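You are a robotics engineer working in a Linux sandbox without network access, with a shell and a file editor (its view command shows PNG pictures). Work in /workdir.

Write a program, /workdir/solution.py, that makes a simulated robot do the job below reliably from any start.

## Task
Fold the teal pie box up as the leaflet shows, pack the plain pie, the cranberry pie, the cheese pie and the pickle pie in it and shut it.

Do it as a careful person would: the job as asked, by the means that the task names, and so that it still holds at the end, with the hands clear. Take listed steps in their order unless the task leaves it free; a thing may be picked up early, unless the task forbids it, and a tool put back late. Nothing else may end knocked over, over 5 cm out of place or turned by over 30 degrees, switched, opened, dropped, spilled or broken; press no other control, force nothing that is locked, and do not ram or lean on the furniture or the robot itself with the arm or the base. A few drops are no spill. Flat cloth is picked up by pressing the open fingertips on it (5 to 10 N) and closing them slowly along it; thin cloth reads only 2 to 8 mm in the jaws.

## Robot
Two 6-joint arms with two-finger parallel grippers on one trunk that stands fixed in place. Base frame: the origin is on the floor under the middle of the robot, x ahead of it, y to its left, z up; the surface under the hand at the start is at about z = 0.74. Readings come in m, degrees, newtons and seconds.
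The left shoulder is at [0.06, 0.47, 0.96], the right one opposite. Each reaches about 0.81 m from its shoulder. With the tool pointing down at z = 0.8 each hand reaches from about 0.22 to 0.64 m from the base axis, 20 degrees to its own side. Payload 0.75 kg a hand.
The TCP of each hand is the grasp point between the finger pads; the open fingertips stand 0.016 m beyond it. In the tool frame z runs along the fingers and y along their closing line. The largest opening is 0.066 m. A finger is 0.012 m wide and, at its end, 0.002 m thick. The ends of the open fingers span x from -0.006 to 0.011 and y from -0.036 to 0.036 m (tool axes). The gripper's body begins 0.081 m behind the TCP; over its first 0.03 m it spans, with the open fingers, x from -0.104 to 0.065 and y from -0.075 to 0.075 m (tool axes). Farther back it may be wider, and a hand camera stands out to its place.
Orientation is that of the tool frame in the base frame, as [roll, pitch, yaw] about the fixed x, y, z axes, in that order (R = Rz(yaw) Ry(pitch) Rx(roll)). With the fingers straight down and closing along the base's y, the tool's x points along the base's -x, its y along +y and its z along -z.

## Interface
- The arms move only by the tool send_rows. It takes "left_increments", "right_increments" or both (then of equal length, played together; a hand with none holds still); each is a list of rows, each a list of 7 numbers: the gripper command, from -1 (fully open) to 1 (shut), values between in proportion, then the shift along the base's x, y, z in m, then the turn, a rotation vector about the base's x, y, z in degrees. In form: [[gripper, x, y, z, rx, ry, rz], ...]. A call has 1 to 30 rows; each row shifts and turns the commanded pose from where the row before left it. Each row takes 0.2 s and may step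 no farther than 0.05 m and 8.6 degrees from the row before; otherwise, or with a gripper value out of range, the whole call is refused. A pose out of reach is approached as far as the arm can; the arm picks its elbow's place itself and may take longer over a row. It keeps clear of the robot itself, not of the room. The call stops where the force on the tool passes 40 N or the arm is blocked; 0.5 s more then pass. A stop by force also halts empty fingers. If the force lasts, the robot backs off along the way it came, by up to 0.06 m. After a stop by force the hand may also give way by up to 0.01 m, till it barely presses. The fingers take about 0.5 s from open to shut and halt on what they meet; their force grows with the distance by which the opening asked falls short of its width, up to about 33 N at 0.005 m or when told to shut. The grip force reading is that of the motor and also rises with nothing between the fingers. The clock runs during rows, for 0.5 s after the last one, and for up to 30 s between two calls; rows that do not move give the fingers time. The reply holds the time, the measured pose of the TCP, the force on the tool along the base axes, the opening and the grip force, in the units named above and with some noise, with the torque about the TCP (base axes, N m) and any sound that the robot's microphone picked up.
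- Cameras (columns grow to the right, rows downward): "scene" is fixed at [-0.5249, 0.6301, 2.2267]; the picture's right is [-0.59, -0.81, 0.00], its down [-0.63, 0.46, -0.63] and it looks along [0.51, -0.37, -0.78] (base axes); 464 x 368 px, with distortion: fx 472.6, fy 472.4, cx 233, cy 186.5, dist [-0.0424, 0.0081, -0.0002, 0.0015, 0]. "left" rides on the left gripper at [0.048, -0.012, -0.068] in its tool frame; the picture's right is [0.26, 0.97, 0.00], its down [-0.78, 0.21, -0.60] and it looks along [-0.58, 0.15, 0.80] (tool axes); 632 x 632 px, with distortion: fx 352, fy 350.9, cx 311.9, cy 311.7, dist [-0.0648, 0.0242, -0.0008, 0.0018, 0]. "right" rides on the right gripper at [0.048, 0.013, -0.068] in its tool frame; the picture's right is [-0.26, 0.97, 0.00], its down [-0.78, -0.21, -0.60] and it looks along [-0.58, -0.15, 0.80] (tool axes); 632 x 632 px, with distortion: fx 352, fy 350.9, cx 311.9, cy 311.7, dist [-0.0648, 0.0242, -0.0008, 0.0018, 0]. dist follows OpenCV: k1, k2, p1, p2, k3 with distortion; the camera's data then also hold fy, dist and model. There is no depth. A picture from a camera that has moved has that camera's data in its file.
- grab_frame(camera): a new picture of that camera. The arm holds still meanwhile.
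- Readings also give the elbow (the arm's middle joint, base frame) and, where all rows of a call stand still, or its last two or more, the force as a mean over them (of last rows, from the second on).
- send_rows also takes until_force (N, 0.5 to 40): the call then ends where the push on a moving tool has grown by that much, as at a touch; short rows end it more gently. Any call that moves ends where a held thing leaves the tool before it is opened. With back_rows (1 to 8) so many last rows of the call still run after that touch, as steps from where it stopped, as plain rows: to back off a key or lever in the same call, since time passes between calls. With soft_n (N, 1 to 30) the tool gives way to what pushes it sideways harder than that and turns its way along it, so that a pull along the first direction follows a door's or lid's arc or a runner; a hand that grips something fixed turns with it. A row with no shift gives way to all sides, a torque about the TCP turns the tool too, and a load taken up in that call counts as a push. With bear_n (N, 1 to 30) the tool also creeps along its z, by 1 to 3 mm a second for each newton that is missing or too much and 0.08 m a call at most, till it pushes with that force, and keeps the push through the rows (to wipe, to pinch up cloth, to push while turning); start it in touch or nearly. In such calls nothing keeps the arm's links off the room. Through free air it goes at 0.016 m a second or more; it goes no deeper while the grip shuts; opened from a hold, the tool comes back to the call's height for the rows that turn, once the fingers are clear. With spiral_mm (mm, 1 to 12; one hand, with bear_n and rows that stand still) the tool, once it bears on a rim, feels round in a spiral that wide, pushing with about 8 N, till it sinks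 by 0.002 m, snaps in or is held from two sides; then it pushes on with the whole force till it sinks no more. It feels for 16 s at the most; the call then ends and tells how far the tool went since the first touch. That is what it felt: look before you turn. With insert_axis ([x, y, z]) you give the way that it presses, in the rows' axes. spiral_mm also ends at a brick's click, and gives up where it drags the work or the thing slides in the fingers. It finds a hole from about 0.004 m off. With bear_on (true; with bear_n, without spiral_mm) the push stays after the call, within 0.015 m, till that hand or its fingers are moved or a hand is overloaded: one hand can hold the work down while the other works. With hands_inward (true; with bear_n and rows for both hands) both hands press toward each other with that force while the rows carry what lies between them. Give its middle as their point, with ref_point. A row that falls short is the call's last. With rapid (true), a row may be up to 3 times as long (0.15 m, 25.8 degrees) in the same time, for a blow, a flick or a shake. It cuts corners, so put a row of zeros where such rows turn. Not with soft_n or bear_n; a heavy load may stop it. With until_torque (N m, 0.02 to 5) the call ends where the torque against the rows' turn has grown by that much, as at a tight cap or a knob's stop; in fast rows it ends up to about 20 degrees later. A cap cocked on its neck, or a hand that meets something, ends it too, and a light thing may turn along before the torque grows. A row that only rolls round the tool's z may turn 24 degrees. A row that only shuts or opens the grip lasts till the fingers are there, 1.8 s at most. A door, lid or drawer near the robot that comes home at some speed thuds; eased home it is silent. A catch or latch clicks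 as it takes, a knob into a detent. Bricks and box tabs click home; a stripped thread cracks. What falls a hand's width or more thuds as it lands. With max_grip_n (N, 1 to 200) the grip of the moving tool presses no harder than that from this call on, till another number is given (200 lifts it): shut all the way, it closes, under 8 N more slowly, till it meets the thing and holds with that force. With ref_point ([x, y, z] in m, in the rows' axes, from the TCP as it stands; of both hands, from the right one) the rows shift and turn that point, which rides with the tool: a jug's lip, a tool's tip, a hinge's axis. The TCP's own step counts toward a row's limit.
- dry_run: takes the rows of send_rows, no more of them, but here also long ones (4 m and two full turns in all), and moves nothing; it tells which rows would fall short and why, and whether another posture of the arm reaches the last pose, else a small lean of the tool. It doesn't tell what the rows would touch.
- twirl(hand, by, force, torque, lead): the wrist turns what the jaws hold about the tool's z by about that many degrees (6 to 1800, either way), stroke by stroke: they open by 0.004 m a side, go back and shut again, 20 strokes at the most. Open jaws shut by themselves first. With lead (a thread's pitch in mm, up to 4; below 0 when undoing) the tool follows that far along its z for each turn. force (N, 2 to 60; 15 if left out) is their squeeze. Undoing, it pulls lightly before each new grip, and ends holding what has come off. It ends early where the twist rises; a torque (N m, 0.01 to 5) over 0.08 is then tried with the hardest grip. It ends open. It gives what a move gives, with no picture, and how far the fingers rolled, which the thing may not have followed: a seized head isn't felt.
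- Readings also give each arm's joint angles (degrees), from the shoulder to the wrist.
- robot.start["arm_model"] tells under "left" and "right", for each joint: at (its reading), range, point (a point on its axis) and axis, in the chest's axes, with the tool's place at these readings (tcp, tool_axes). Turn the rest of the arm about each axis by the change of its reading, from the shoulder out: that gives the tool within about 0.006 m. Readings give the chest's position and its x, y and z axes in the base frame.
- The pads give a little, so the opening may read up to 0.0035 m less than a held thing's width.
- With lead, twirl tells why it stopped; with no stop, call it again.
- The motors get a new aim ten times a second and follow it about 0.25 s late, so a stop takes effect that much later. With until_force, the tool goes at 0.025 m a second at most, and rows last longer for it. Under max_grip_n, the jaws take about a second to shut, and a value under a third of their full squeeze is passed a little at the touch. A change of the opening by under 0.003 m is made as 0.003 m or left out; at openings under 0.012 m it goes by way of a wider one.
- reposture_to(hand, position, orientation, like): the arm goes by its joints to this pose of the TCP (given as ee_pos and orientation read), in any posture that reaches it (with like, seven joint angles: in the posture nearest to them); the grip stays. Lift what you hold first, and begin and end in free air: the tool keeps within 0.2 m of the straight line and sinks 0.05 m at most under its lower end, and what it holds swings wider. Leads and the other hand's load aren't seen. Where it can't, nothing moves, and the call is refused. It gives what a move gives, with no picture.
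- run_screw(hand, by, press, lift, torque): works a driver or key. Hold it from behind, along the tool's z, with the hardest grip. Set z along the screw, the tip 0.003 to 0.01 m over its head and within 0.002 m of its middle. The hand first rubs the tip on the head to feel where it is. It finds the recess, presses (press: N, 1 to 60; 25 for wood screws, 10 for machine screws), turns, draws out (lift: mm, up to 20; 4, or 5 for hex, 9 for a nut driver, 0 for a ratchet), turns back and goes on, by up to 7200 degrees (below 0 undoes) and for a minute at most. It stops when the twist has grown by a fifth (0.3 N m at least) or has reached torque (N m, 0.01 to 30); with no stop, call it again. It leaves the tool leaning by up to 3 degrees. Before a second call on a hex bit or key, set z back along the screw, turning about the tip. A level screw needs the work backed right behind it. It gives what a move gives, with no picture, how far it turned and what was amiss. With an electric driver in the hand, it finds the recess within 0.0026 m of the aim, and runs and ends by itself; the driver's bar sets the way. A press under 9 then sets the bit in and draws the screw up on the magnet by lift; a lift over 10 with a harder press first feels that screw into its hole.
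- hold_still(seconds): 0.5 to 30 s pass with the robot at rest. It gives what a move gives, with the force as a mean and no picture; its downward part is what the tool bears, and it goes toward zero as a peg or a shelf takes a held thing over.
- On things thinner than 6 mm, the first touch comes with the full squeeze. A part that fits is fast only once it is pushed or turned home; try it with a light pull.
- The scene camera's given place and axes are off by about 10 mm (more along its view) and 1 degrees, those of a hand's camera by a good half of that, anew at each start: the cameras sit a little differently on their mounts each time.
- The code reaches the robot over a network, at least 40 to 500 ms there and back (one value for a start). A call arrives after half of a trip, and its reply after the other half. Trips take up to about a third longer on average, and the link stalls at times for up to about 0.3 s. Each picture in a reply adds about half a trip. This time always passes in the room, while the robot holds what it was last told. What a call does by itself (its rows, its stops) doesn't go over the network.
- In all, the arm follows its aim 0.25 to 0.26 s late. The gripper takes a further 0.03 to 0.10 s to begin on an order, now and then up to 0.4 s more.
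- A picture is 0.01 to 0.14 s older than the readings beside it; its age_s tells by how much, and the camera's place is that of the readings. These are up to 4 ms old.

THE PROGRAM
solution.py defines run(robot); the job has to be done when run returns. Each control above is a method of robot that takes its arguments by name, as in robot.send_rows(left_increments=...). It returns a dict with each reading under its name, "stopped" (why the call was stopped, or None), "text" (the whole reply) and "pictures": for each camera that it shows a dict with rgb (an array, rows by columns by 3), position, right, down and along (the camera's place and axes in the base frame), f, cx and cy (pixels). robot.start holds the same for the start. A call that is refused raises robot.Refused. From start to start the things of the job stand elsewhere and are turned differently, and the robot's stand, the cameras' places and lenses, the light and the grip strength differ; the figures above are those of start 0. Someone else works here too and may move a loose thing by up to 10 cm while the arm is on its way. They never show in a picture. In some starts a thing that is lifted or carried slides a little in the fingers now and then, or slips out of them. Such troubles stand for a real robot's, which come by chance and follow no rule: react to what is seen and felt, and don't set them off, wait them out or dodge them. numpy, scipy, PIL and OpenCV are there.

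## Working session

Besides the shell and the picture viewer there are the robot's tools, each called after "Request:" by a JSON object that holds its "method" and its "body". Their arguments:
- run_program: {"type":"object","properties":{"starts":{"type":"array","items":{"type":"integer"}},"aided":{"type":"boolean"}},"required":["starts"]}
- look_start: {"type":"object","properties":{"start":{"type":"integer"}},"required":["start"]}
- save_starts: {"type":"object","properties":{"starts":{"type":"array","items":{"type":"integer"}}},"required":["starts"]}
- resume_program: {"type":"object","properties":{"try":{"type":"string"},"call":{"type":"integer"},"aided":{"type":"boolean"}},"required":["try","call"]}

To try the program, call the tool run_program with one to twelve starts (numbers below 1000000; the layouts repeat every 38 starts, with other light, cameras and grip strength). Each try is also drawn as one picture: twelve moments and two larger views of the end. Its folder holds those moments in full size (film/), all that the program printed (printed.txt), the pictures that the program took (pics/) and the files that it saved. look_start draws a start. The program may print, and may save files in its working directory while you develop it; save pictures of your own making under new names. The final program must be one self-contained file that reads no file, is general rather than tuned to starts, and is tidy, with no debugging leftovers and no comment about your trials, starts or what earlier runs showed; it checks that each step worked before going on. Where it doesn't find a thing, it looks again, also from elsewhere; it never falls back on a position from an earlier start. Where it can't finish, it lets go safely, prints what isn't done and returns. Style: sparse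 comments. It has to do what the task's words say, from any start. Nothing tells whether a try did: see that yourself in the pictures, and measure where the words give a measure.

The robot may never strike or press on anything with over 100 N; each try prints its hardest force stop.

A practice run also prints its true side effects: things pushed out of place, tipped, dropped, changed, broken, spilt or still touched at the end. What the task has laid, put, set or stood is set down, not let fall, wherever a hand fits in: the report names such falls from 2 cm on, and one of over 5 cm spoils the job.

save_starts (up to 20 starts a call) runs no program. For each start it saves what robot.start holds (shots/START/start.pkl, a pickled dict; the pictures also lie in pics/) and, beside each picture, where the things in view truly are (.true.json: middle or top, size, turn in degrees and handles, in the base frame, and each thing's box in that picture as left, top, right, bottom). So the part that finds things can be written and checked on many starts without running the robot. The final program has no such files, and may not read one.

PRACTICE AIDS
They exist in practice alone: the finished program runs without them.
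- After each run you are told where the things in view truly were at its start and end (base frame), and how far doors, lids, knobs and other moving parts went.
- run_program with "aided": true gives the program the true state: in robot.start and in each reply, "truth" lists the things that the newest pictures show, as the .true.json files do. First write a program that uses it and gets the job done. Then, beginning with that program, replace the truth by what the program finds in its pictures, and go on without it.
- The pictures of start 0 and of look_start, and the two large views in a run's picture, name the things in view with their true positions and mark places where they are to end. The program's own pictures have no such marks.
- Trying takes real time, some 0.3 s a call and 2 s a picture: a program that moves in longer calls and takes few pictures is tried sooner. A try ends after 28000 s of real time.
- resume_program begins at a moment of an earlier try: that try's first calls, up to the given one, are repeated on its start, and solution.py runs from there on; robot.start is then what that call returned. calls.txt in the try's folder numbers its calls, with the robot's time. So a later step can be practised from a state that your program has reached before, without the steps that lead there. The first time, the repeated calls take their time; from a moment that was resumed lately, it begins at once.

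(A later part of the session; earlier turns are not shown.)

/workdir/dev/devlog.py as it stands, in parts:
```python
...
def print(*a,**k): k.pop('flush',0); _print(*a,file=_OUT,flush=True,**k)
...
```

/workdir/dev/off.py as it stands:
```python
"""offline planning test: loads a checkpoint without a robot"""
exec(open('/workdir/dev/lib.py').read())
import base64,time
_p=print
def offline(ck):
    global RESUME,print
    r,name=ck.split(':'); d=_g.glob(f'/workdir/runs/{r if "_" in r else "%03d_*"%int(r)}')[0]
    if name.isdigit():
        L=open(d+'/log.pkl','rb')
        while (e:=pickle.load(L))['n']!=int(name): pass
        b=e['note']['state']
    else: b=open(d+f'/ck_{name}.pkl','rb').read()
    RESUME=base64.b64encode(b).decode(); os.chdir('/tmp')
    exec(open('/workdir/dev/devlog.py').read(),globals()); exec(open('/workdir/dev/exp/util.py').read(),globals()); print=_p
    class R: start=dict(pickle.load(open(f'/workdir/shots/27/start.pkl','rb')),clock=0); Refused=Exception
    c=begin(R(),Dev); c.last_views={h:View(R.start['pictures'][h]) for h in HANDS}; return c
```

View /workdir/view/m406.png

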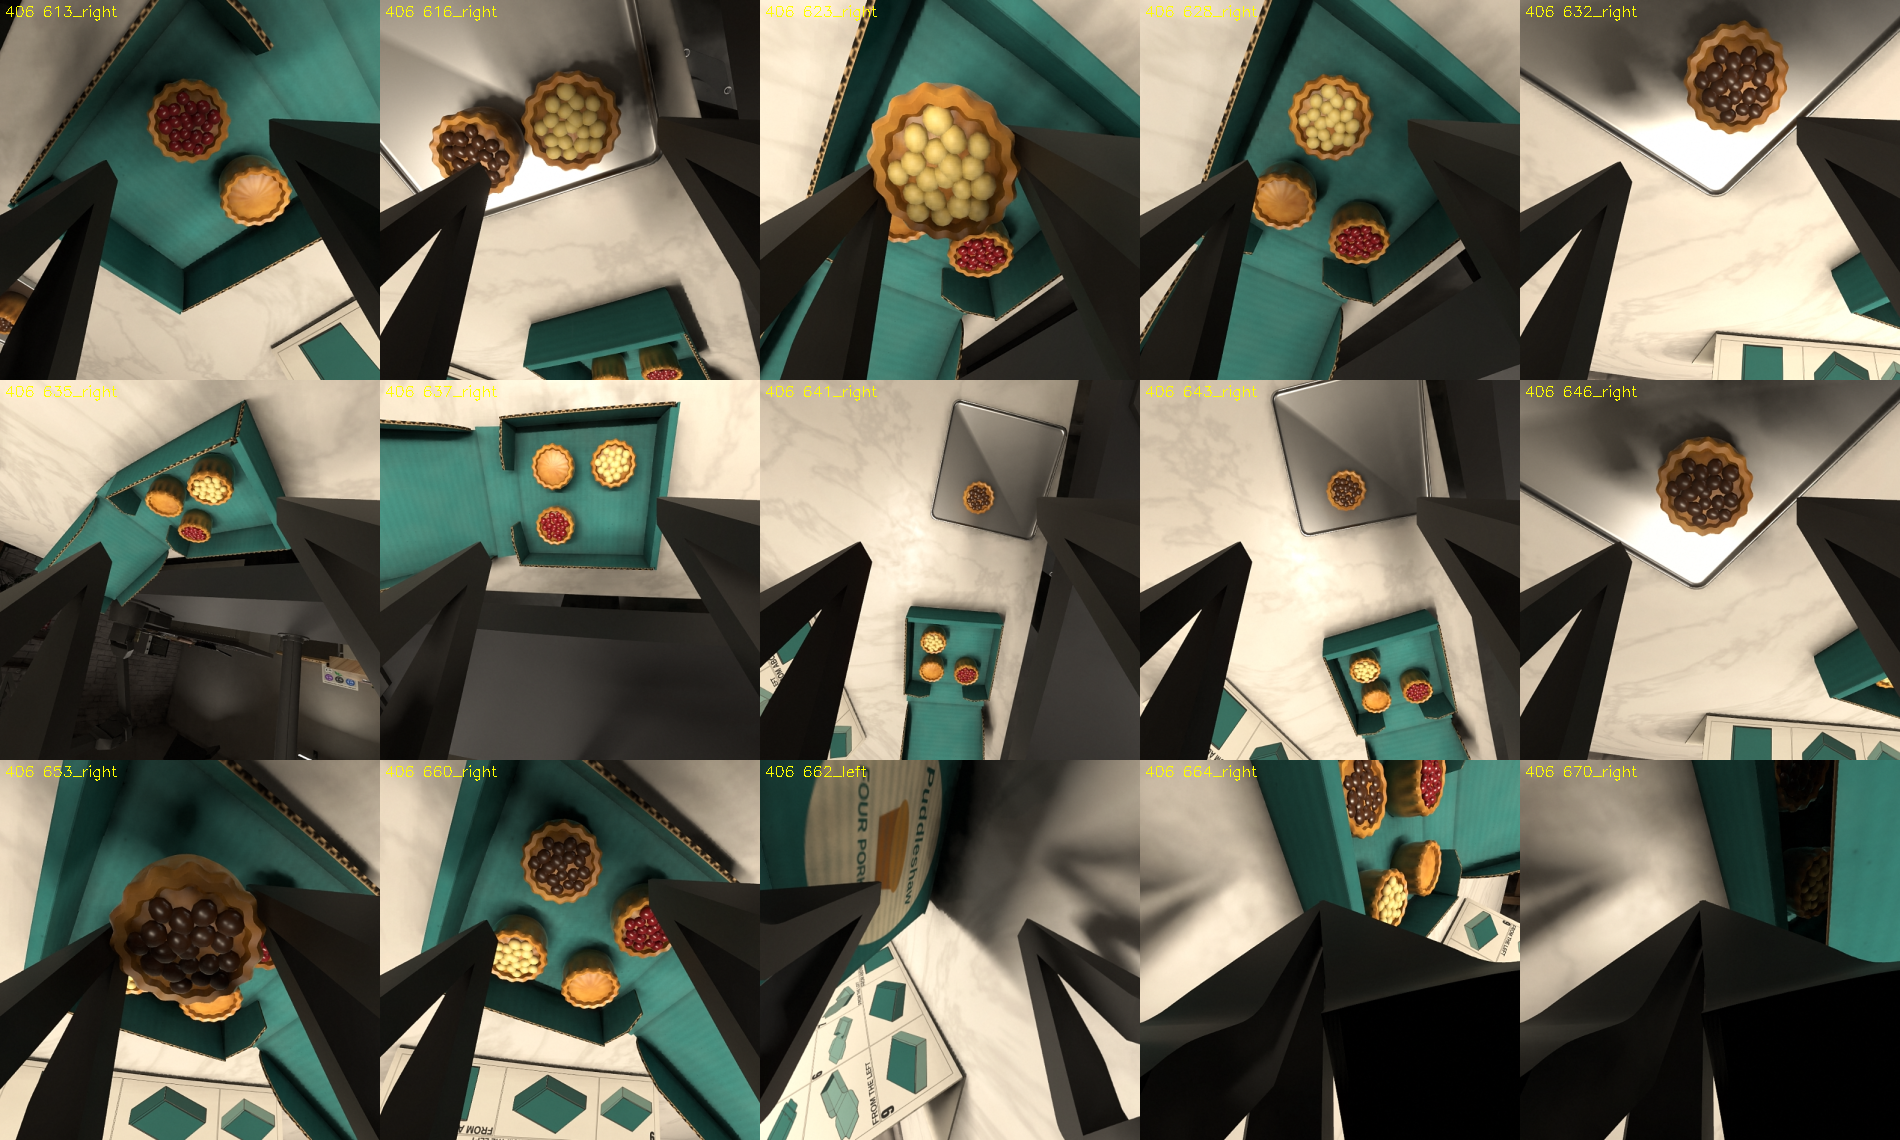

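```bash
cd /workdir && cat src/60_stroke.py
```

```text
# ---------------------------------------------------------------- planning strokes

# The tool's pose, its opening, the force it gives, the carton's shape and the way in which the pushed panel goes.
Stop = namedtuple("Stop", "T opening push box way", defaults=[Z])
Plan = namedtuple("Plan", "cost hand finger stops hold")  # stops(box) gives the stroke; hold is the other hand's pose on the box
Course = namedtuple("Course", "hand stops joints told cost")
HOLDS = np.array([rot(Z * spin) @ rot(Y * tilt) @ aim(-Z, X) for spin in range(0, 360, 15) for tilt in range(-36, 37, 9)])
HOLD_FORCE, HOLD_READING, DRAG_FORCE, ARMS_APART = 22.0, 30.0, 12.0, 20.0


def standing(R, opening, finger, p):
    """The tool's pose with the lowest corner of a finger (or, for 0, the point between the two) at p."""
    points = finger_points(opening, (finger,) if finger else (-1, 1)) @ R.T
    t = R @ (fingertip(opening, finger) - X * TIP_WIDTH / 2 * np.clip(5 * R[2, 0], -1, 1))
    return pose(p - vec(t[0], t[1], points[:, 2].min()), R)


def touching(box, name, u, v, R, opening, finger, gap=0.0):
    """The tool's pose with a fingertip over the point (u, v) of a panel, so that the finger just meets its outer face."""
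    F = box.frames()[name]
    T = pose(apply(F, vec(u, v, 0)) - R @ fingertip(opening, finger), R)
    P = apply(inv(F) @ T, finger_points(opening, (finger,) if finger else (-1, 1), FINE_HULL))
    lines = EDGE_LINES[NAMES.index(name)]
    over = (P[:, :2] @ lines[:, :2].T + lines[:, 2] < 0.3).all(1)
    return pose(-F[:3, 2] * (P[over, 2].max(initial=0) + CARD / 2 + gap)) @ T


def shifted(T, d):
    return pose(d) @ T


def grasp_at(p, along, flip):
    """The tool's pose in the flat blank, closing across the card with its fingertips at p; finger flip is on the inner face."""
    return pose(p, np.stack([np.cross(flip * Z, along), flip * Z, along], 1)) @ pose(-fingertip(0))


def backed(stop, distance):
    return stop._replace(T=stop.T @ pose(-Z * distance))


def on_the_way(box, target, density=1):
    count = density * (4 + int(np.linalg.norm(rotvec(target @ inv(box.T))) / 12))
    return [box.moved(blend(box.T, target, t)) for t in np.linspace(0, 1, count)]


def drag_stops(box, target, hold):
    """The open fingertips, pressed on the flat blank, drag it to a place."""
    way, force = on_the_way(box, target), DRAG_FORCE * (0.3 * unit((target - box.T)[:3, 3]) - Z)

    def stop(shape, height, push=NO_FORCE):
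        return Stop(shifted(shape.T @ hold, Z * height), MAX_OPEN, push, shape)

    return [stop(box, 45), stop(box, 0), stop(box, 0, -Z * DRAG_FORCE)] + [stop(shape, 0, force) for shape in way] + \
        [stop(way[-1], height) for height in (0, 12, 45)]


def side_grasps(stops, s, places, *more):
    """Strokes (cost, finger, stops) in which the fingers take a standing side from above."""
    def stroke(v, lean, flip):
        grasp = grasp_at(vec(s * 107, v, 0), rot(Z * lean) @ X * -s, flip)

        def stop(shape, opening, height=0.0, push=NO_FORCE):
            return Stop(shifted(shape.frames()["side" + SIGN[s]] @ grasp, Z * height), opening, push, shape)

        def whole(box):
            held = stops(stop, box, s, *more)
            return [stop(box, 26, 45), stop(box, 26), stop(box, 0), *held, stop(held[-1].box, 26), stop(held[-1].box, 26, 45)]

        return whole

    return [(abs(v - places[0]) / 150 + (lean / 70) ** 2, 0, stroke(v, lean, flip)) for v in places for lean in range(-48, 49, 12) for flip in (-1, 1)]


def shove_stops(stop, box, _, target):
    """The carton is set down in another pose."""
    way = on_the_way(box, target)
    return [stop(shape, 0, 3) for shape in way] + [stop(way[-1], 0)]


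def tip_stops(stop, box, s):
    """The carton is tipped up on its other side, then set down and borne on."""
    down = box.bent({"side" + SIGN[s]: 92})
    return [stop(box.moved(box.T @ about(-s * 100 * X, -s * 10 * Y)), 0), stop(down, 0), stop(down, 0, push=-10 * Z), stop(down, 0)]


def counter(push):
    """What the holding hand gives while the other one pushes."""
    return -Z * HOLD_FORCE - 0.5 * push * [1, 1, 0]


def arms_gap(hand, Q, mate, others):
    """The least gap between two arms that go through lists of joint angles in step."""
    (P, radius), (O, _) = body(hand, Q, MAX_OPEN), body(mate, others, MAX_OPEN)
    return (np.linalg.norm(P[:, COARSE, None] - O[:, None, COARSE], axis=-1) - radius[COARSE, None] - radius[COARSE]).min()


class Planner(Watcher):
    """Chooses how the hands stand for a stroke, and plays it."""

    def __init__(self, robot):
        super().__init__(robot)
        self.holding, self.in_vain, self.last_way, self.balked = {}, [], None, False

    def reachable(self, hand, points, cost, opening=0.0, finger=0, orientations=ORIENTATIONS):
        """(cost, orientation) for those tool orientations with which a fingertip gets to all the points."""
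        R = orientations[np.isfinite(cost)]
        T = poses(np.array(points)[:, None] - R @ fingertip(opening, finger), R)
        room = ease(inverses(hand, T) - self[hand].errors[:6]).min(0)
        bulk = np.einsum("...ij,kj->...ki", T[..., :3, :3], BALL_CENTRE[ON_HAND]) + T[..., None, :3, 3]
        free = gap_to_blocks(bulk, BALL_RADIUS[ON_HAND], self.fixtures).min((0, 2)) > 5
        cost = cost[np.isfinite(cost)] + 6 / np.maximum(room, 1)
        return [(k, r) for k, r, ok in zip(cost, R, free & (room > 2)) if ok]

    def joints_along(self, hand, stops):
        Q = inverses(hand, np.array([s.T for s in stops]))
        smooth = np.abs(np.diff(Q, axis=0)).max(initial=0) < 90
        return Q if smooth and ease(Q - self[hand].error_at(Q[len(Q) // 2])).min() > 2 else None

    def room_along(self, hand, Q, stops, touched):
        """The least gap, beyond what is needed, between the arm and all that it is not to touch on its way."""
        least, n = np.inf, len(BALLS) - 2
        for q, stop in zip(Q, stops):
            P, radius = body(hand, q, stop.opening)
            P, radius = P[0, 2:], radius[2:]
            least = min(least, gap_to_blocks(P, radius, self.fixtures).min() - 7, (P[:n, 2] - radius[:n]).min() - TABLE - 6,
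                        gap_to_blocks(P[:n], radius[:n], panel_blocks(stop.box)).min() - 5,
                        gap_to_blocks(P[n:], 0, panel_blocks(stop.box, touched)).min() - 3,
                        P[P[:, 2] < TABLE + 1.5, 0].min(initial=np.inf) - self.table_edge)
            if least < 0:
                break
        return least

    def hold_options(self, hand, spots, target=None):
        """Ways to press the carton on the table with both open fingertips, best first, as (cost, pose in the box frame)."""
        options = []
        for k, spot in spots:
            points = [self.box.at(*spot, CARD), self.box.at(*spot, 50)] + ([] if target is None else [apply(target, vec(*spot, CARD))])
            options += [(c, inv(self.box.T) @ standing(R, MAX_OPEN, 0, points[0]))
                        for c, R in self.reachable(hand, points, k + 0.3 * (1 + HOLDS[:, 2, 2]), MAX_OPEN, 0, HOLDS)]
        options.sort(key=lambda o: o[0])
        now = self.holding.get(hand)
        if now is not None:
            options[:0] = [(k / 2, now) for k, spot in spots if np.linalg.norm(apply(now, fingertip(0))[:2] - spot) < 8][:1]
        return options

    def course(self, hand, stops, touched, finger=0):
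        """The true joint angles and the commands along a stroke, with a cost for how tight it is; None if it does not fit."""
        Q = self.joints_along(hand, stops)
        room = -1 if Q is None else self.room_along(hand, Q, stops, touched)
        head = room >= 0 and min(headroom(s.box) for s in stops) - min(headroom(self.box) - 16, 0)
        if room < 0 or head < 0:
            return None
        told = self[hand].commands(Q, [s.push for s in stops], finger)
        if gap_to_self(hand, told, max(s.opening for s in stops)).min() < 7 or ease(told).min() < 0:
            return None
        twist = max(abs(np.cross(s.T[:3, 3] - SHOULDER[hand], s.push)[2]) for s in stops) / 1000 / STIFFNESS[0] / MOST_STRAIN
        return Course(hand, stops, Q, told, 2 / (room + 2) + 4 / max(ease(Q).min(), 2) + 3 * max(twist - 0.85, 0) + max(16 - head, 0) / 12)

    def fitting(self, hand, options, touched, tries):
        """Of the strokes (cost, finger, stops), best first, those that fit and differ from each other, each with its course."""
        tried = []
        for cost, finger, make in sorted(options, key=lambda o: o[0])[:8 * tries]:
            if len(tried) >= tries:
                return
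            stops = make(self.box)
            T = stops[len(stops) // 2].T
            if all(np.abs((T - other)[:3] / [0.2, 0.2, 0.2, 20]).max() >= 1 for other in tried):
                course = self.course(hand, stops, touched, finger)
                if course:
                    tried.append(T)
                    again = sum((hand, finger) == way[:2] and np.linalg.norm(rotvec(stops[0].T @ way[2])) < 20 for way in self.in_vain)
                    yield Plan(cost + course.cost + 0.7 * again, hand, finger, make, None), course

    def holder_for(self, course, holds):
        """The first of the holds (costs, poses, joints, bodies) that keeps clear of the working arm and of the raised panels."""
        mate, stops = self[self.other(course.hand)], course.stops
        P, radius = body(course.hand, course.joints, MAX_OPEN)
        few = np.linspace(0, len(P) - 1, 4).astype(int)
        raised = list({T.round(1).tobytes(): (T, half) for s in stops for T, half in panel_blocks(s.box, s.box.lying())}.values())
        costs, poses_, joints, bodies = holds
        index = np.flatnonzero(gap_between(bodies[:, BULKY], radius[BULKY], P[few][:, BULKY].reshape(-1, 3),
                                           np.tile(radius[BULKY], 4)).min(1) > ARMS_APART)
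        for chunk in np.array_split(index, len(index) // 25 + 1):
            chunk = chunk[gap_between(bodies[chunk][:, COARSE], radius[COARSE], P[:, COARSE].reshape(-1, 3),
                                      np.tile(radius[COARSE], len(P))).min(1, initial=np.inf) > ARMS_APART]
            for i in chunk[gap_to_blocks(bodies[chunk], radius, raised).min(1, initial=np.inf) > 8][:4]:
                told = mate.commands(joints[[i] * len(stops[::2])], [counter(s.push) for s in stops[::2]])
                if gap_to_self(mate.hand, told, MAX_OPEN).min() > 7 and ease(told).min() > 0 and \
                        arms_gap(course.hand, course.told[::2], mate.hand, told) > 2:
                    return costs[i], poses_[i]
        return np.inf, None

    def holds(self, hand, spots):
        """The ways to hold the carton that keep clear of the room, as arrays of costs, poses, joints and bodies."""
        found, n = self.hold_options(hand, spots), len(BALLS)
        costs, poses_ = np.array([k for k, _ in found]), [T for _, T in found]
        joints = inverses(hand, self.box.T @ np.array(poses_).reshape(-1, 4, 4)) if found else np.zeros((0, 6))
        bodies, radius = body(hand, joints, MAX_OPEN)
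        fits = np.flatnonzero((gap_to_blocks(bodies[:, 2:], radius[2:], self.fixtures).min(1) > 8) &
                              ((bodies[:, :n, 2] - radius[:n]).min(1) > TABLE + 8))
        return costs[fits], [poses_[i] for i in fits], joints[fits], bodies[fits]

    def choose(self, hand, options, touched, spots=None, tries=14, beat=np.inf):
        """The best of the strokes (cost, finger, stops) that fits, with a place for the other hand to hold the carton."""
        holds, best = None, None
        for plan, course in self.fitting(hand, [o for o in options if o[0] < beat], touched, tries):
            if plan.cost - course.cost >= beat + 0.7 * len(self.in_vain):
                break
            if spots and plan.cost < beat:
                holds = holds or self.holds(self.other(hand), spots)
                extra, hold = self.holder_for(course, holds)
                plan = plan._replace(cost=plan.cost + extra, hold=hold)
            if plan.cost < beat:
                best, beat = plan, plan.cost
        return best

    def apart(self, one, other):
        """Whether the arms keep clear of each other wherever in their strokes they are."""
        P, Q = (inverses(plan.hand, np.array([stop.T for stop in plan.stops(self.box)[::2]])) for plan in (one, other))
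        return arms_gap(one.hand, np.repeat(P, len(Q), 0), other.hand, np.tile(Q, (len(P), 1))) > ARMS_APART

    def best_of(self, groups):
        """The best plan over groups of (hand, options, touched, spots); None if there is none."""
        best = None
        for group in sorted((g for g in groups if g[1]), key=lambda g: min(o[0] for o in g[1])):
            best = self.choose(*group, beat=best.cost if best else np.inf) or best
        return best

    def let_go(self, hand):
        if self.holding.pop(hand, None) is not None:
            self.posted.discard(hand)
            self.move(hand, [self[hand].T, shifted(self[hand].T, Z * 12), shifted(self[hand].T, Z * 45)], step=8)

    def arrange(self, goals):
        """Brings one or both hands to (pose, opening) through free air, getting the other arm out of the way if need be."""
        joints = {h: self[h].joints_for(T) for h, (T, _) in goals.items()}
        order = list(goals)
        if len(order) == 2 and self.clearance(order[0], joints[order[0]], blocks=[])[0] < 25:
            order.reverse()
        for hand in order:
            mate = self.other(hand)
            if mate not in self.posted and self.clearance(hand, joints[hand], blocks=[], table=False)[0] < 4:
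                self.park(mate)
            self.go(hand, joints[hand], goals[hand][1], margin=20)
            self.posted.add(hand)

    def press_down(self, hand, hold):
        T = self.box.T @ hold
        self[hand].finger = 0
        self.move(hand, [shifted(T, Z * 8), T, (T, -Z * HOLD_FORCE)], step=6)
        self[hand].brace(HOLD_READING)
        self.holding[hand] = hold

    def take_up(self, plan):
        """Sets the holding hand down and brings the working hand to the start of its stroke."""
        hand, mate, first = plan.hand, self.other(plan.hand), plan.stops(self.box)[0]
        self.let_go(hand)
        if plan.hold is None or plan.hold is not self.holding.get(mate):
            self.let_go(mate)
        if plan.hold is not None and mate not in self.holding:
            self.arrange({mate: (shifted(self.box.T @ plan.hold, Z * 45), MAX_OPEN), hand: (first.T, first.opening)})
            self.observe(mate)
            self.press_down(mate, plan.hold)
        else:
            self.arrange({hand: (first.T, first.opening)})
        self[hand].finger, self.last_way = plan.finger, (hand, plan.finger, inv(first.T))

    def begin(self, plan):
        """Gets ready for a stroke, looks where the carton is and returns the stops."""
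        self.take_up(plan)
        self.observe(plan.hand)
        return plan.stops(self.box)

    def stroke(self, hand, stops, step=5.0, turn=3.0, **options):
        """Plays the stops, while a holding hand pushes back."""
        track, start = [], None
        for stop in stops:
            track += self.track(hand, [(stop.T, stop.push)], stop.opening, step, turn, start)
            start = track[-1]
        tracks, mate = {hand: track}, self[self.other(hand)]
        if mate.hand in self.holding:
            tracks[mate.hand] = [(mate.aimed, mate.grip, counter(push)) for _, _, push in track]
        self.play(tracks, **options)
        if mate.hand in self.holding:
            if np.linalg.norm(mate.lag) > 14:
                raise Astray("the holding hand slipped")
            if np.linalg.norm(mate.force) > 35:
                mate.brace(mate.force[2] - 3)

    def duet(self, stops, step=5.0, turn=3.0):
        """Plays equally long lists of stops on both hands in step."""
        tracks = {hand: [] for hand in stops}
        for both in zip(*stops.values()):
            parts = [self.track(hand, [(stop.T, stop.push)], stop.opening, step, turn, track[-1] if track else None)
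                     for (hand, track), stop in zip(tracks.items(), both)]
            count = max(map(len, parts))
            for track, part in zip(tracks.values(), parts):
                track += [part[(k * len(part)) // count] for k in range(count)]
        self.play(tracks)

    def drive(self, hand, stops, step=4.0, follow=False):
        """Pushes through the stops, aiming farther or less far as the finger lags or leads. False if it slipped off."""
        arm, extra, deeper = self[hand], 0.0, 0.0
        for stop in stops:
            across = unit(stop.push - (stop.push @ stop.way) * stop.way) * follow
            self.stroke(hand, [stop._replace(T=shifted(stop.T, extra * stop.way + deeper * across))], step=step)
            lag = arm.lag - extra * stop.way
            if lag @ stop.way < -22 or np.linalg.norm(lag) > 26:
                return False
            give = stop.way @ arm.compliance @ stop.way
            extra = np.clip(extra + 0.7 * lag @ stop.way, -give * max(stop.push @ stop.way, 0), min(7 * give + 4, 24))
            deeper = np.clip(deeper - 0.8 * lag @ across, -4, 10)
        return True

    def pause(self, seconds):
        for part in np.diff(np.r_[np.arange(0, seconds, 30), seconds]):
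            self.take(self.robot.hold_still(seconds=max(float(part), 0.5)))

    def back_off(self, hand, near=12.0):
        """If the hand is near anything, it lets go and draws back along the fingers, or more steeply where it has to."""
        arm, self.posted = self[hand], set(self.holding)
        if hand in self.holding:
            self.let_go(hand)
        elif self.clearance(hand, arm.joints, arm.opening, panel_blocks(self.box))[0] < near:
            opening = min(arm.opening + 18, MAX_OPEN) if arm.opening > arm.grip + 1 else arm.grip
            ends = [shifted(arm.T, unit(up * Z - arm.T[:3, 2]) * length) for length in (50, 30) for up in (0, 0.6, 3)]
            Q = np.array([arm.joints_for(T, arm.joints) for T in ends])
            room = np.minimum(self.clearance(hand, Q, opening, self.fixtures), [3 * joint_margin(q) for q in Q])
            self.stroke(hand, [Stop(T, opening, NO_FORCE, None) for T in [arm.T] * 3 + [ends[np.minimum(room, 6).argmax()]]])

    def play_plan(self, plan, peak=0, seconds=0):
        """Plays a stroke, waiting for the fingers where they open or shut, and holds the stop with the index peak."""
        stops = self.begin(plan)
        for part in (stops[:peak + 1], stops[peak + 1:]):
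            batch = []
            for stop in part:
                if abs(stop.opening - (batch[-1].opening if batch else self[plan.hand].grip)) > 18:
                    self.stroke(plan.hand, batch + [stop] * 3, step=6, turn=4)
                    batch = []
                else:
                    batch.append(stop)
            if batch:
                self.stroke(plan.hand, batch, step=6, turn=4)
            self.pause(seconds)
            seconds = 0
        self.box = stops[-1].box
        return plan.hand

    def upright_sides(self):
        return [s for s in SIGN if self.box.angles["side" + SIGN[s]] > 70]

    def leeway(self, box):
        """How far a carton lies within each bound: off the other things, on the table and, where it stands up, off the platform."""
        P = box.outline()
        gaps = [gap_to_blocks(P, 12, [thing]).min() for thing in self.bounds + [pie_block(top) for top in self.pies.values()]]
        return vec(*gaps, min(box.T[0, 3], P[:, 0].mean() + 20) - self.table_edge - 50, min(headroom(box) - 18, 100))

    def free_slide(self, box, target):
        if self.leeway(box.moved(target)).min() < 0:
            return False
        least = np.minimum(self.leeway(box) - 2, -5)
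        return all((self.leeway(shape) >= least).all() for shape in on_the_way(box, target, 3)[1:-1])

    def places(self, spots):
        """Poses to which the carton can be brought, those nearest to one of the spots (x, y, yaw) first."""
        here, scale = vec(*self.box.T[:2, 3], self.box.yaw), vec(35, 55, 10)
        if cos(here[2]) < 0:
            spots = [(x, -y, 180 - yaw) for x, y, yaw in spots]
        shift = self.random.uniform(-0.5, 0.5, 2) if self.balked else np.zeros(2)
        yaws = 8 * (np.arange(-4, 5) + shift[0]) + 180 * (cos(here[2]) < 0) if self.upright_sides() else here[2:]
        grid = lattice(np.arange(280, 501, 5.0), 20 * (np.arange(-10, 14) + shift[1]), yaws)

        def apart(a, b):
            return np.linalg.norm(np.c_[(a - b)[:, :2], wrap((a - b)[:, 2])] / scale, axis=1)

        tried = here[None]
        for place in grid[np.argsort(np.min([apart(grid, spot) for spot in spots], 0) + 0.1 * apart(grid, here))]:
            if apart(tried, place).min() > 0.75 and self.free_slide(self.box, Carton(*place).T):
                tried = np.vstack([tried, place])
                yield self.box.moved(Carton(*place).T)

    def plan_slide(self, target):
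        """A plan to bring the carton to a pose: by a side if one is up, else by dragging it."""
        if self.upright_sides():
            return self.best_of([(hand, side_grasps(shove_stops, s, (30, 0, -30, 55), target), ["side" + SIGN[s]], None, 9)
                                 for s in self.upright_sides() for hand in HANDS])
        spots = [(abs(x) / 150 + abs(y - 45) / 150, vec(x, y)) for x in (-30, 0, 30) for y in (45, 0, 80, -45)]
        return self.best_of([(hand, [(k, 0, lambda box, hold=hold: drag_stops(box, target, hold)) for k, hold in self.hold_options(hand, spots, target)],
                              self.box.lying(), None, 8) for hand in HANDS])

    def slide_box(self, target):
        """Brings the carton to a pose. False if neither hand can."""
        plan = self.plan_slide(target)
        if plan:
            for hand in HANDS:
                self.let_go(hand)
            self.park(self.other(plan.hand))
            self.inspect(self.play_plan(plan), {})
        return plan is not None

    def ways_round(self):
        """Lists of poses by way of which the carton can be turned, where it has room, till its lid points to the left."""
        start = self.box.yaw % 360
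        ways = product((0, 360), (0, -40, 40), lattice(np.arange(300, 481, 15.0), np.arange(60, 341, 20.0)))
        for end, pivot, spot in sorted(ways, key=lambda way: np.linalg.norm(way[2] - (385, 150)) + abs(way[1])):
            legs = [Carton(*spot, yaw).T @ pose(-Y * pivot) for yaw in np.linspace(start, end, 2 + int(abs(end - start) / 70))]
            if all(self.leeway(self.box.moved(T)).min() >= 6 for T in legs[1:]) and \
                    all(self.free_slide(self.box.moved(A), B) for A, B in zip([self.box.T] + legs, legs)):
                yield legs

    def turn_round(self):
        """Turns a carton that lies the other way round, if it can be done; the arms get at it better then."""
        here = self.box
        for legs in islice(self.ways_round(), 12 * (cos(here.yaw) < 0.7)):
            for T in legs:
                if not self.plan_slide(T):
                    self.box = here
                    break
                self.box = here.moved(T)
            else:
                self.box = here
                return all(map(self.slide_box, legs))

    def situate(self, planner, spots, good):
        """A plan for a stroke. Where the best one costs more than good, the carton is first brought to a better place."""
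        plan = planner()
        for slack in (0.35, 0.8, np.inf):
            if plan and plan.cost < good + slack:
                break
            here, better, bar = self.box, [], plan.cost - 0.35 if plan else np.inf
            for count, self.box in enumerate(list(islice(self.places(spots), 40))):
                trial = planner()
                if trial and trial.cost < bar:
                    better, bar = [self.box.T] + better, trial.cost
                if min(bar, plan.cost if plan else np.inf) < good + 0.08 * count:
                    break
            self.box = here
            if not any(map(self.slide_box, better)):
                break
            plan = planner()
        self.balked = plan is None
        if self.balked:
            raise Astray("no way to reach the carton")
        return plan
```

```bash
cd /workdir && cat dev/exp/full.py dev/devlog.py dev/exp/util.py; ls dev dev/exp cases; cat /tmp/r138d.py; cat > solution.py <<'E'
def run(robot):
    r = robot.start
    for t in r.get("truth", []):
        if "pickle" in str(t): print(t)
    raise SystemError("probe only")
E
```

```text
def run(robot): job(robot)
import pickle as _pk, base64 as _b64
np.set_printoptions(precision=1, suppress=True, linewidth=200)
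_OUT=open('dev.txt','a'); _print=print
def print(*a,**k): k.pop('flush',0); _print(*a,file=_OUT,flush=True,**k)
class Logged:
    def __init__(s, robot):
        s.robot, s.start, s.Refused, s.f, s.n, s.truth, s.note, s.tag = robot, robot.start, robot.Refused, open('log.pkl', 'wb'), 0, {}, None, None
        s.put('start', {}, robot.start)
    def put(s, name, kw, r):
        for t in r.get('truth', []) or []: s.truth[t['name'].replace('teal pie box ', '')] = dict(t, n=s.n)
        r = dict(r); r['pictures'] = {k: dict(c, rgb=cv2.imencode('.png', c['rgb'], [cv2.IMWRITE_PNG_COMPRESSION,1])[1].ravel()) for k, c in r.get('pictures', {}).items()}
        _pk.dump(dict(name=name, kw=kw, reply=r, n=s.n, tag=s.tag, note=s.note() if s.note else None), s.f); s.f.flush()
    def __getattr__(s, name):
        def call(**kw):
            r = getattr(s.robot, name)(**kw); s.n += 1; s.put(name, kw, r)
            for l in r["text"].splitlines():
                if "out of reach" in l or not l.startswith(("left","right","clock","chest","taken","truth","stops so far")) and "stops so far" not in l: print(s.n,"!",l[:150])
            return r
        return call
def _state(c):
    d={k:v for k,v in c.__dict__.items() if k not in ('robot','arms','box','last_views')}
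    d['arms']={h:dict(c[h].__dict__) for h in HANDS}; d['box']=None if c.box is None else (c.box.T,dict(c.box.angles)); d['cargo']=() if c.box is None else c.box.cargo; d['n']=c.robot.n; d['truth']=c.robot.truth
    return d
def ckpt(c,name):
    _pk.dump(_state(c),open(f'ck_{name}.pkl','wb')); print(c.robot.n,'CKPT',name)
def begin(robot,cls=None):
    robot=Logged(robot); c=(cls or Cell)(robot)
    if RESUME:
        d=_pk.loads(_b64.b64decode(RESUME)); robot.n=d.pop('n'); robot.truth=d.pop('truth')
        for h,a in d.pop('arms').items(): c[h].__dict__.update(a)
        if 'left_ee_pos' in robot.start:
            if robot.start.get('clock',0)>0: [c[h].update(robot.start) for h in HANDS]
        T,ang=d.pop('box'); c.box=Carton(0,0,0,ang); c.box.T=T; c.box.cargo=d.pop('cargo',None) or (() if d['pies'] else tuple(vec(*s) for s in SLOTS)); d.pop('verbose',0); d.pop('fixtures',0); c.__dict__.update(d); [c.look(h) for h in HANDS if hasattr(robot.robot,"grab_frame") and not globals().get("QUICK")]
    robot.note=lambda:dict(state=_pk.dumps(_state(c)),box=None if c.box is None else (c.box.T.copy(),dict(c.box.angles)),**{h:dict(errors=c[h].errors,mount=c[h].mount,aimed=c[h].aimed,command=c[h].command) for h in HANDS})
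    return c
TNAME={'side-':'left side','side+':'right side','fear-':'left front ear','fear+':'right front ear','bear-':'left back ear','bear+':'right back ear','front':'front wall','ridge':'wall top','inner':'inner wall','back':'back wall','lid':'lid','wing-':'left lid wing','wing+':'right lid wing','flap':'lid flap'}
_LAST={}
def tangles(c,skip=()):
    """only what changed"""
    t=c.robot.truth; n=c.robot.n
    b=t.get('teal pie box'); now={k:round(t[v]['now']) for k,v in TNAME.items() if v in t and t[v]['n']==n}
    if b and b['n']==n: now['box']=f"{b['centre'][0]*1000:.0f},{b['centre'][1]*1000:.0f},{b['yaw']:.0f}{'/%d'%b['tilt'] if b['tilt'] else ''}"
    out=' '.join(f'{k}={v}' for k,v in now.items() if _LAST.get(k,0)!=v and k not in skip); _LAST.update(now); return out
FING={}
def show(c,tag,cam=None):
    if cam: c.look(cam)
    s=' | '.join(f"{h[0]} tip {apply(inv(c.box.T),c[h].tip(FING.get(h,0)))} lag {inv(c.box.T)[:3,:3]@apply(c[h].goal-c[h].T,Z*TIP_Z)} F {inv(c.box.T)[:3,:3]@c[h].force}" for h in HANDS if np.abs(c[h].aimed-PARK).max()>1)
    print(c.robot.n,tag,s,'||',tangles(c) if cam else '')
import time as _t, traceback as _tb
def lagof(c,h): return inv(c.box.T)[:3,:3]@c[h].lag
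I=lambda v:np.round(v).astype(int).tolist()
def desc(c,plan):
    if plan is None: return print('no plan')
    s=plan.stops(c.box); T=inv(c.box.T)@s[1].T; Q=c.joints_along(plan.hand,s); hold=plan.hold
    print(f'PLAN {plan.cost:.2f} {plan.hand[0]}{plan.finger:+d} at {I(T[:3,3])} z {I(T[:3,2]*100)} y {I(T[:3,1]*100)} ease {-1 if Q is None else ease(Q).min():.0f}', '' if hold is None or isinstance(hold,Plan) else f'hold {I(hold[:2,3])}')
def truths(c):
    t=c.robot.truth; return {k:t[n]['now'] for k,n in TNAME.items() if n in t and t[n]['n']==c.robot.n}
class Dev(Job):
    verbose=False
    def say(c,*a): print(c.robot.n,*a,flush=True)
    def inspect(c,hand,doubts,least=1):
        n=c.robot.n; c.robot.tag=('inspect',doubts)
        try: super().inspect(hand,doubts,least)
        finally: c.robot.tag=None
        t=truths(c); a=c.box.angles
        c.say('SEE',hand[0],I(c.box.T[:2,3]),round(c.box.yaw),' '.join(f'{k}={a[k]:.0f}/{t.get(k,np.nan):.0f}'+'!'*int(abs(a[k]-t.get(k,a[k]))>4.5) for k in CREASES if k in doubts and k not in c.fixed or abs(a[k]-t.get(k,a[k]))>4.5),'||',tangles(c,doubts))
    def observe(c,hand,view=None):
        T=c.box.T; c.robot.tag=('observe',)
        try: super().observe(hand,view)
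        finally: c.robot.tag=None
        d=inv(T)@c.box.T
        if np.linalg.norm(d[:2,3])>4 or abs(d[1,0])>0.035: c.say('  moved',hand[0],d[:2,3],round(atan(d[1,0],d[0,0]),1),tangles(c))
    def pause(c,s):
        if s:
            h=next((h for h in HANDS if h in c.holding),None) or 'left'; w=c.other(h); c.look('scene'); c.say('  peak',tangles(c),'lag',lagof(c,w))
        super().pause(s)
    def drive(c,hand,stops,**k):
        ok=super().drive(hand,stops,**k)
        if not ok or k.get('follow'): c.look('scene'); c.say('  drive',ok,'lag',lagof(c,hand),tangles(c))
        return ok
    def take_up(c,plan): print(c.robot.n,end=' '); desc(c,plan); super().take_up(plan)
    def recover(c,doubts): c.say('RECOVER',_tb.format_exc().splitlines()[-1][:150]); super().recover(doubts)
    def slide_box(c,T): c.say('SLIDE to',I(T[:2,3]),round(atan(T[1,0],T[0,0]))); return super().slide_box(T)
    def work(c,what,*a):
        c.say('==',what); super().work(what,*a)
    def carry(c,plan,kind,slot):
        p=lambda:I(np.array(c.robot.truth[kind+' pie']['centre'])*1000) if kind+' pie' in c.robot.truth else None
        c.say('CARRY',kind,I(c.pies[kind]),p())
        try: super().carry(plan,kind,slot)
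        except Astray as e: c.say('  astray',e); raise
def tr(c,cam,tag=''):
    c.look(cam); print(c.robot.n,tag,'||',tangles(c))
def job(robot,first=0,last=99):
    t0=_t.time(); c=begin(robot,Dev)
    for i,(name,step) in enumerate(c.steps()):
        if first<=i<=last:
            try: step()
            except Exception as e:
                c.say('FAILED',name,repr(e)); 
                if not isinstance(e,Trouble): print(*_tb.format_exc().splitlines()[-7:-1],sep='\n')
                break
            ckpt(c,f's{i}')
    else: c.say('DONE')
    c.withdraw(); c.look('scene'); _LAST.clear(); c.say('END',tangles(c),f'real {_t.time()-t0:.0f}')
    return c
cases:
062_start0.pkl
062_start20.pkl
062_start24.pkl
062_start31.pkl
062_start8.pkl
076_start10.pkl
076_start13.pkl
076_start17.pkl
076_start2.pkl
076_start22.pkl
076_start25.pkl
076_start26.pkl
076_start28.pkl
076_start30.pkl
076_start4.pkl
076_start6.pkl
076_start7.pkl

dev:
an1.py
an10.py
an11.py
an2.py
an3.py
an4.py
an5.py
an6.py
an7.py
an8.py
an9.py
ang.py
blank_avg.png
build.py
calib_outline.py
calls.py
cases.py
cmd.py
devlog.py
dry.py
exp
f.py
feas.py
fing.py
fing2.py
fric.py
geom.py
gr.py
grips.py
jn.py
layouts.pkl
leaf.py
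leaflet.py
lib.py
maxoff.py
mont.py
nips.py
off.py
overview.py
p.py
p.sh
pnp_6.pkl
rect0.py
showfeas.py
shuts.py
t_find.py
truepose.npy
vcase.py
vis.py

dev/exp:
calib.py
close54.py
e1.py
e2.py
e3.py
e4.py
e5.py
fric.py
full.py
guard.py
horn.py
horn2.py
horn3.py
horn4.py
lock.py
lock2.py
look.py
mu.py
roll.py
util.py
exec(open('/workdir/dev/off.py').read())
c=offline('081_start138:280')
here=c.box
from collections import Counter
def why(c,hand):
    out=Counter(); n=len(BALLS)-2; best=[]
    for u,roll,finger,lean in product((0,-20,20),range(-40,41,10),(1,-1),(22,12)):
        stops=roll_stops(c.box,u,roll,finger,lean)
        Q=c.joints_along(hand,stops)
        if Q is None: out['joints']+=1; continue
        G=[]
        for q,stop in zip(Q,stops):
            P,radius=body(hand,q,stop.opening); P,radius=P[0,2:],radius[2:]
            G.append([gap_to_blocks(P,radius,[b]).min()-7 for b in c.fixtures]+[(P[:n,2]-radius[:n]).min()-TABLE-6,gap_to_blocks(P[:n],radius[:n],panel_blocks(stop.box)).min()-5,gap_to_blocks(P[n:],0,panel_blocks(stop.box,["front","ridge","inner"])).min()-3])
        G=np.array(G); k=np.unravel_index(G.argmin(),G.shape)
        if G.min()<0: out['g%d@%d'%(k[1],k[0])]+=1; best.append((round(G.min(),1),u,roll,finger,lean,int(k[1]),int(k[0]))); continue
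        co=c.course(hand,stops,["front","ridge","inner"],finger)
        if not co: out['told']+=1; continue
        holds=c.holds(c.other(hand),floor_spots(50,25,75))
        out['ok' if len(holds[0]) and c.holder_for(co,holds)[1] is not None else 'hold%d'%len(holds[0])]+=1
    return dict(out),sorted(best)[::-1][:3]
print(len(c.fixtures),list(c.pies))
for front in (50,):
  for p in [(385,80,0),(360,100,0),(360,100,-8),(340,80,8),(330,100,0),(360,120,8),(330,120,8)]:
    c.box=here.moved(Carton(*p).T).bent({'front':front})
    print(front,p,why(c,'right'))
T=roll_stops(here,0,0,1,22)
for s in T: print(apply(inv(here.T)@s.T,fingertip(s.opening,1)),(inv(here.T)@s.T)[:3,2],s.opening)
```

Request:
{"method": "resume_program", "body": {"try": "096_start406", "call": 596, "aided": true}}

```text
start 406: the program crashed; ended at 1683 s after 0 calls; force stops 1, the hardest at 40 N; side effects: bx pickle broken; bx pickle is still touched; picture: runs/097_start406/film.png
truly, at the start (base frame, m): teal pie box middle [0.387, 0.136, 0.741], turned 164.0 degrees; plain pie middle [0.242, -0.389, 0.76], turned -8.0 degrees; teal pie box inside top [0.386, 0.134, 0.743], turned 164.0 degrees; cranberry pie middle [0.329, -0.402, 0.76], turned 32.0 degrees; cheese pie middle [0.255, -0.302, 0.76], turned 72.0 degrees; pickle pie middle [0.342, -0.315, 0.76], turned 112.0 degrees; teal pie box back wall middle [0.354, 0.026, 0.741], turned to -0.0 degrees (shut 90.0, open 0.0); pie tray middle [0.292, -0.352, 0.744], turned -8.0 degrees; teal pie box lid middle [0.324, -0.079, 0.741], turned to 0.0 degrees (shut 90.0, open 0.0); teal pie box left back ear middle [0.459, -0.004, 0.741], turned to 0.0 degrees (shut 90.0, open 0.0); teal pie box right back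 ear middle [0.25, 0.058, 0.741], turned to 0.0 degrees (shut 90.0, open 0.0); teal pie box left lid wing middle [0.418, -0.11, 0.741], turned to 0.0 degrees (shut 90.0, open 0.0); teal pie box right lid wing middle [0.227, -0.053, 0.741], turned to 0.0 degrees (shut 90.0, open 0.0); teal pie box left side middle [0.492, 0.105, 0.741], turned to 0.0 degrees (shut 90.0, open 0.0); teal pie box right side middle [0.282, 0.167, 0.741], turned to 0.0 degrees (shut 90.0, open 0.0); teal pie box lid flap middle [0.294, -0.179, 0.741], turned to 0.0 degrees (shut 90.0, open 0.0)
truly, at the end (base frame, m): teal pie box middle [0.341, -0.006, 0.741], turned -1.0 degrees; plain pie middle [0.377, 0.03, 0.759], turned 142.0 degrees; teal pie box inside top [0.341, -0.004, 0.743], turned -1.0 degrees; cranberry pie middle [0.305, 0.033, 0.759], turned 22.0 degrees; cheese pie middle [0.377, -0.04, 0.759], turned 126.0 degrees; pickle pie middle [0.304, -0.037, 0.823], turned 116.0 degrees; teal pie box wall top middle [0.34, -0.095, 0.787], turned to 79.5 degrees (shut 90.0, open 0.0); teal pie box left side middle [0.254, -0.005, 0.764], turned to 88.5 degrees (shut 90.0, open 0.0); teal pie box left front ear middle [0.282, -0.094, 0.765], turned to 89.9 degrees (shut 90.0, open 0.0); teal pie box inner wall middle [0.34, -0.091, 0.766], turned to 99.4 degrees (shut 90.0, open 0.0); teal pie box front wall middle [0.34, -0.098, 0.764], turned to 89.5 degrees (shut 90.0, open 0.0); teal pie box right front ear middle [0.399, -0.095, 0.765], turned to 89.9 degrees (shut 90.0, open 0.0); teal pie box left back ear middle [0.28, 0.087, 0.765], turned to 80.5 degrees (shut 90.0, open 0.0); teal pie box right side middle [0.428, -0.007, 0.764], turned to 88.5 degrees (shut 90.0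, open 0.0); teal pie box back wall middle [0.342, 0.106, 0.751], turned to 25.6 degrees (shut 90.0, open 0.0); teal pie box right back ear middle [0.404, 0.086, 0.765], turned to 80.5 degrees (shut 90.0, open 0.0)
truly, parts that move: teal pie box back wall turns from 90 (shut) to 0 (open) degrees: -0 at the start, -0.2 to 90.6 on the way, 25.6 at the end; teal pie box lid turns from 90 (shut) to 0 (open) degrees: 0 at the start, -0.1 to 28.9 on the way, 16 at the end; teal pie box left back ear turns from 90 (shut) to 0 (open) degrees: 0 at the start, -38 to 134.9 on the way, 80.5 at the end; teal pie box right back ear turns from 90 (shut) to 0 (open) degrees: 0 at the start, -44.9 to 135.7 on the way, 80.5 at the end; teal pie box left lid wing turns from 90 (shut) to 0 (open) degrees: 0 at the start, 0 to 160.2 on the way, 94.6 at the end; teal pie box right lid wing turns from 90 (shut) to 0 (open) degrees: 0 at the start, 0 to 159.8 on the way, 92.5 at the end; teal pie box left side turns from 90 (shut) to 0 (open) degrees: 0 at the start, 0 to 148.9 on the way, 88.5 at the end; teal pie box right side turns from 90 (shut) to 0 (open) degrees: 0 at the start, 0 to 150.5 on the way, 88.5 at the end
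{'name': 'pickle pie', 'centre': [0.304, -0.037, 0.823], 'size': [0.051, 0.051, 0.032], 'yaw': 116.0, 'tilt': 0, 'foot_top_z': [0.807, 0.839]}
Traceback (most recent call last):
  File "solution.py", line 5, in run
    raise SystemError("probe only")
SystemError: probe only
```

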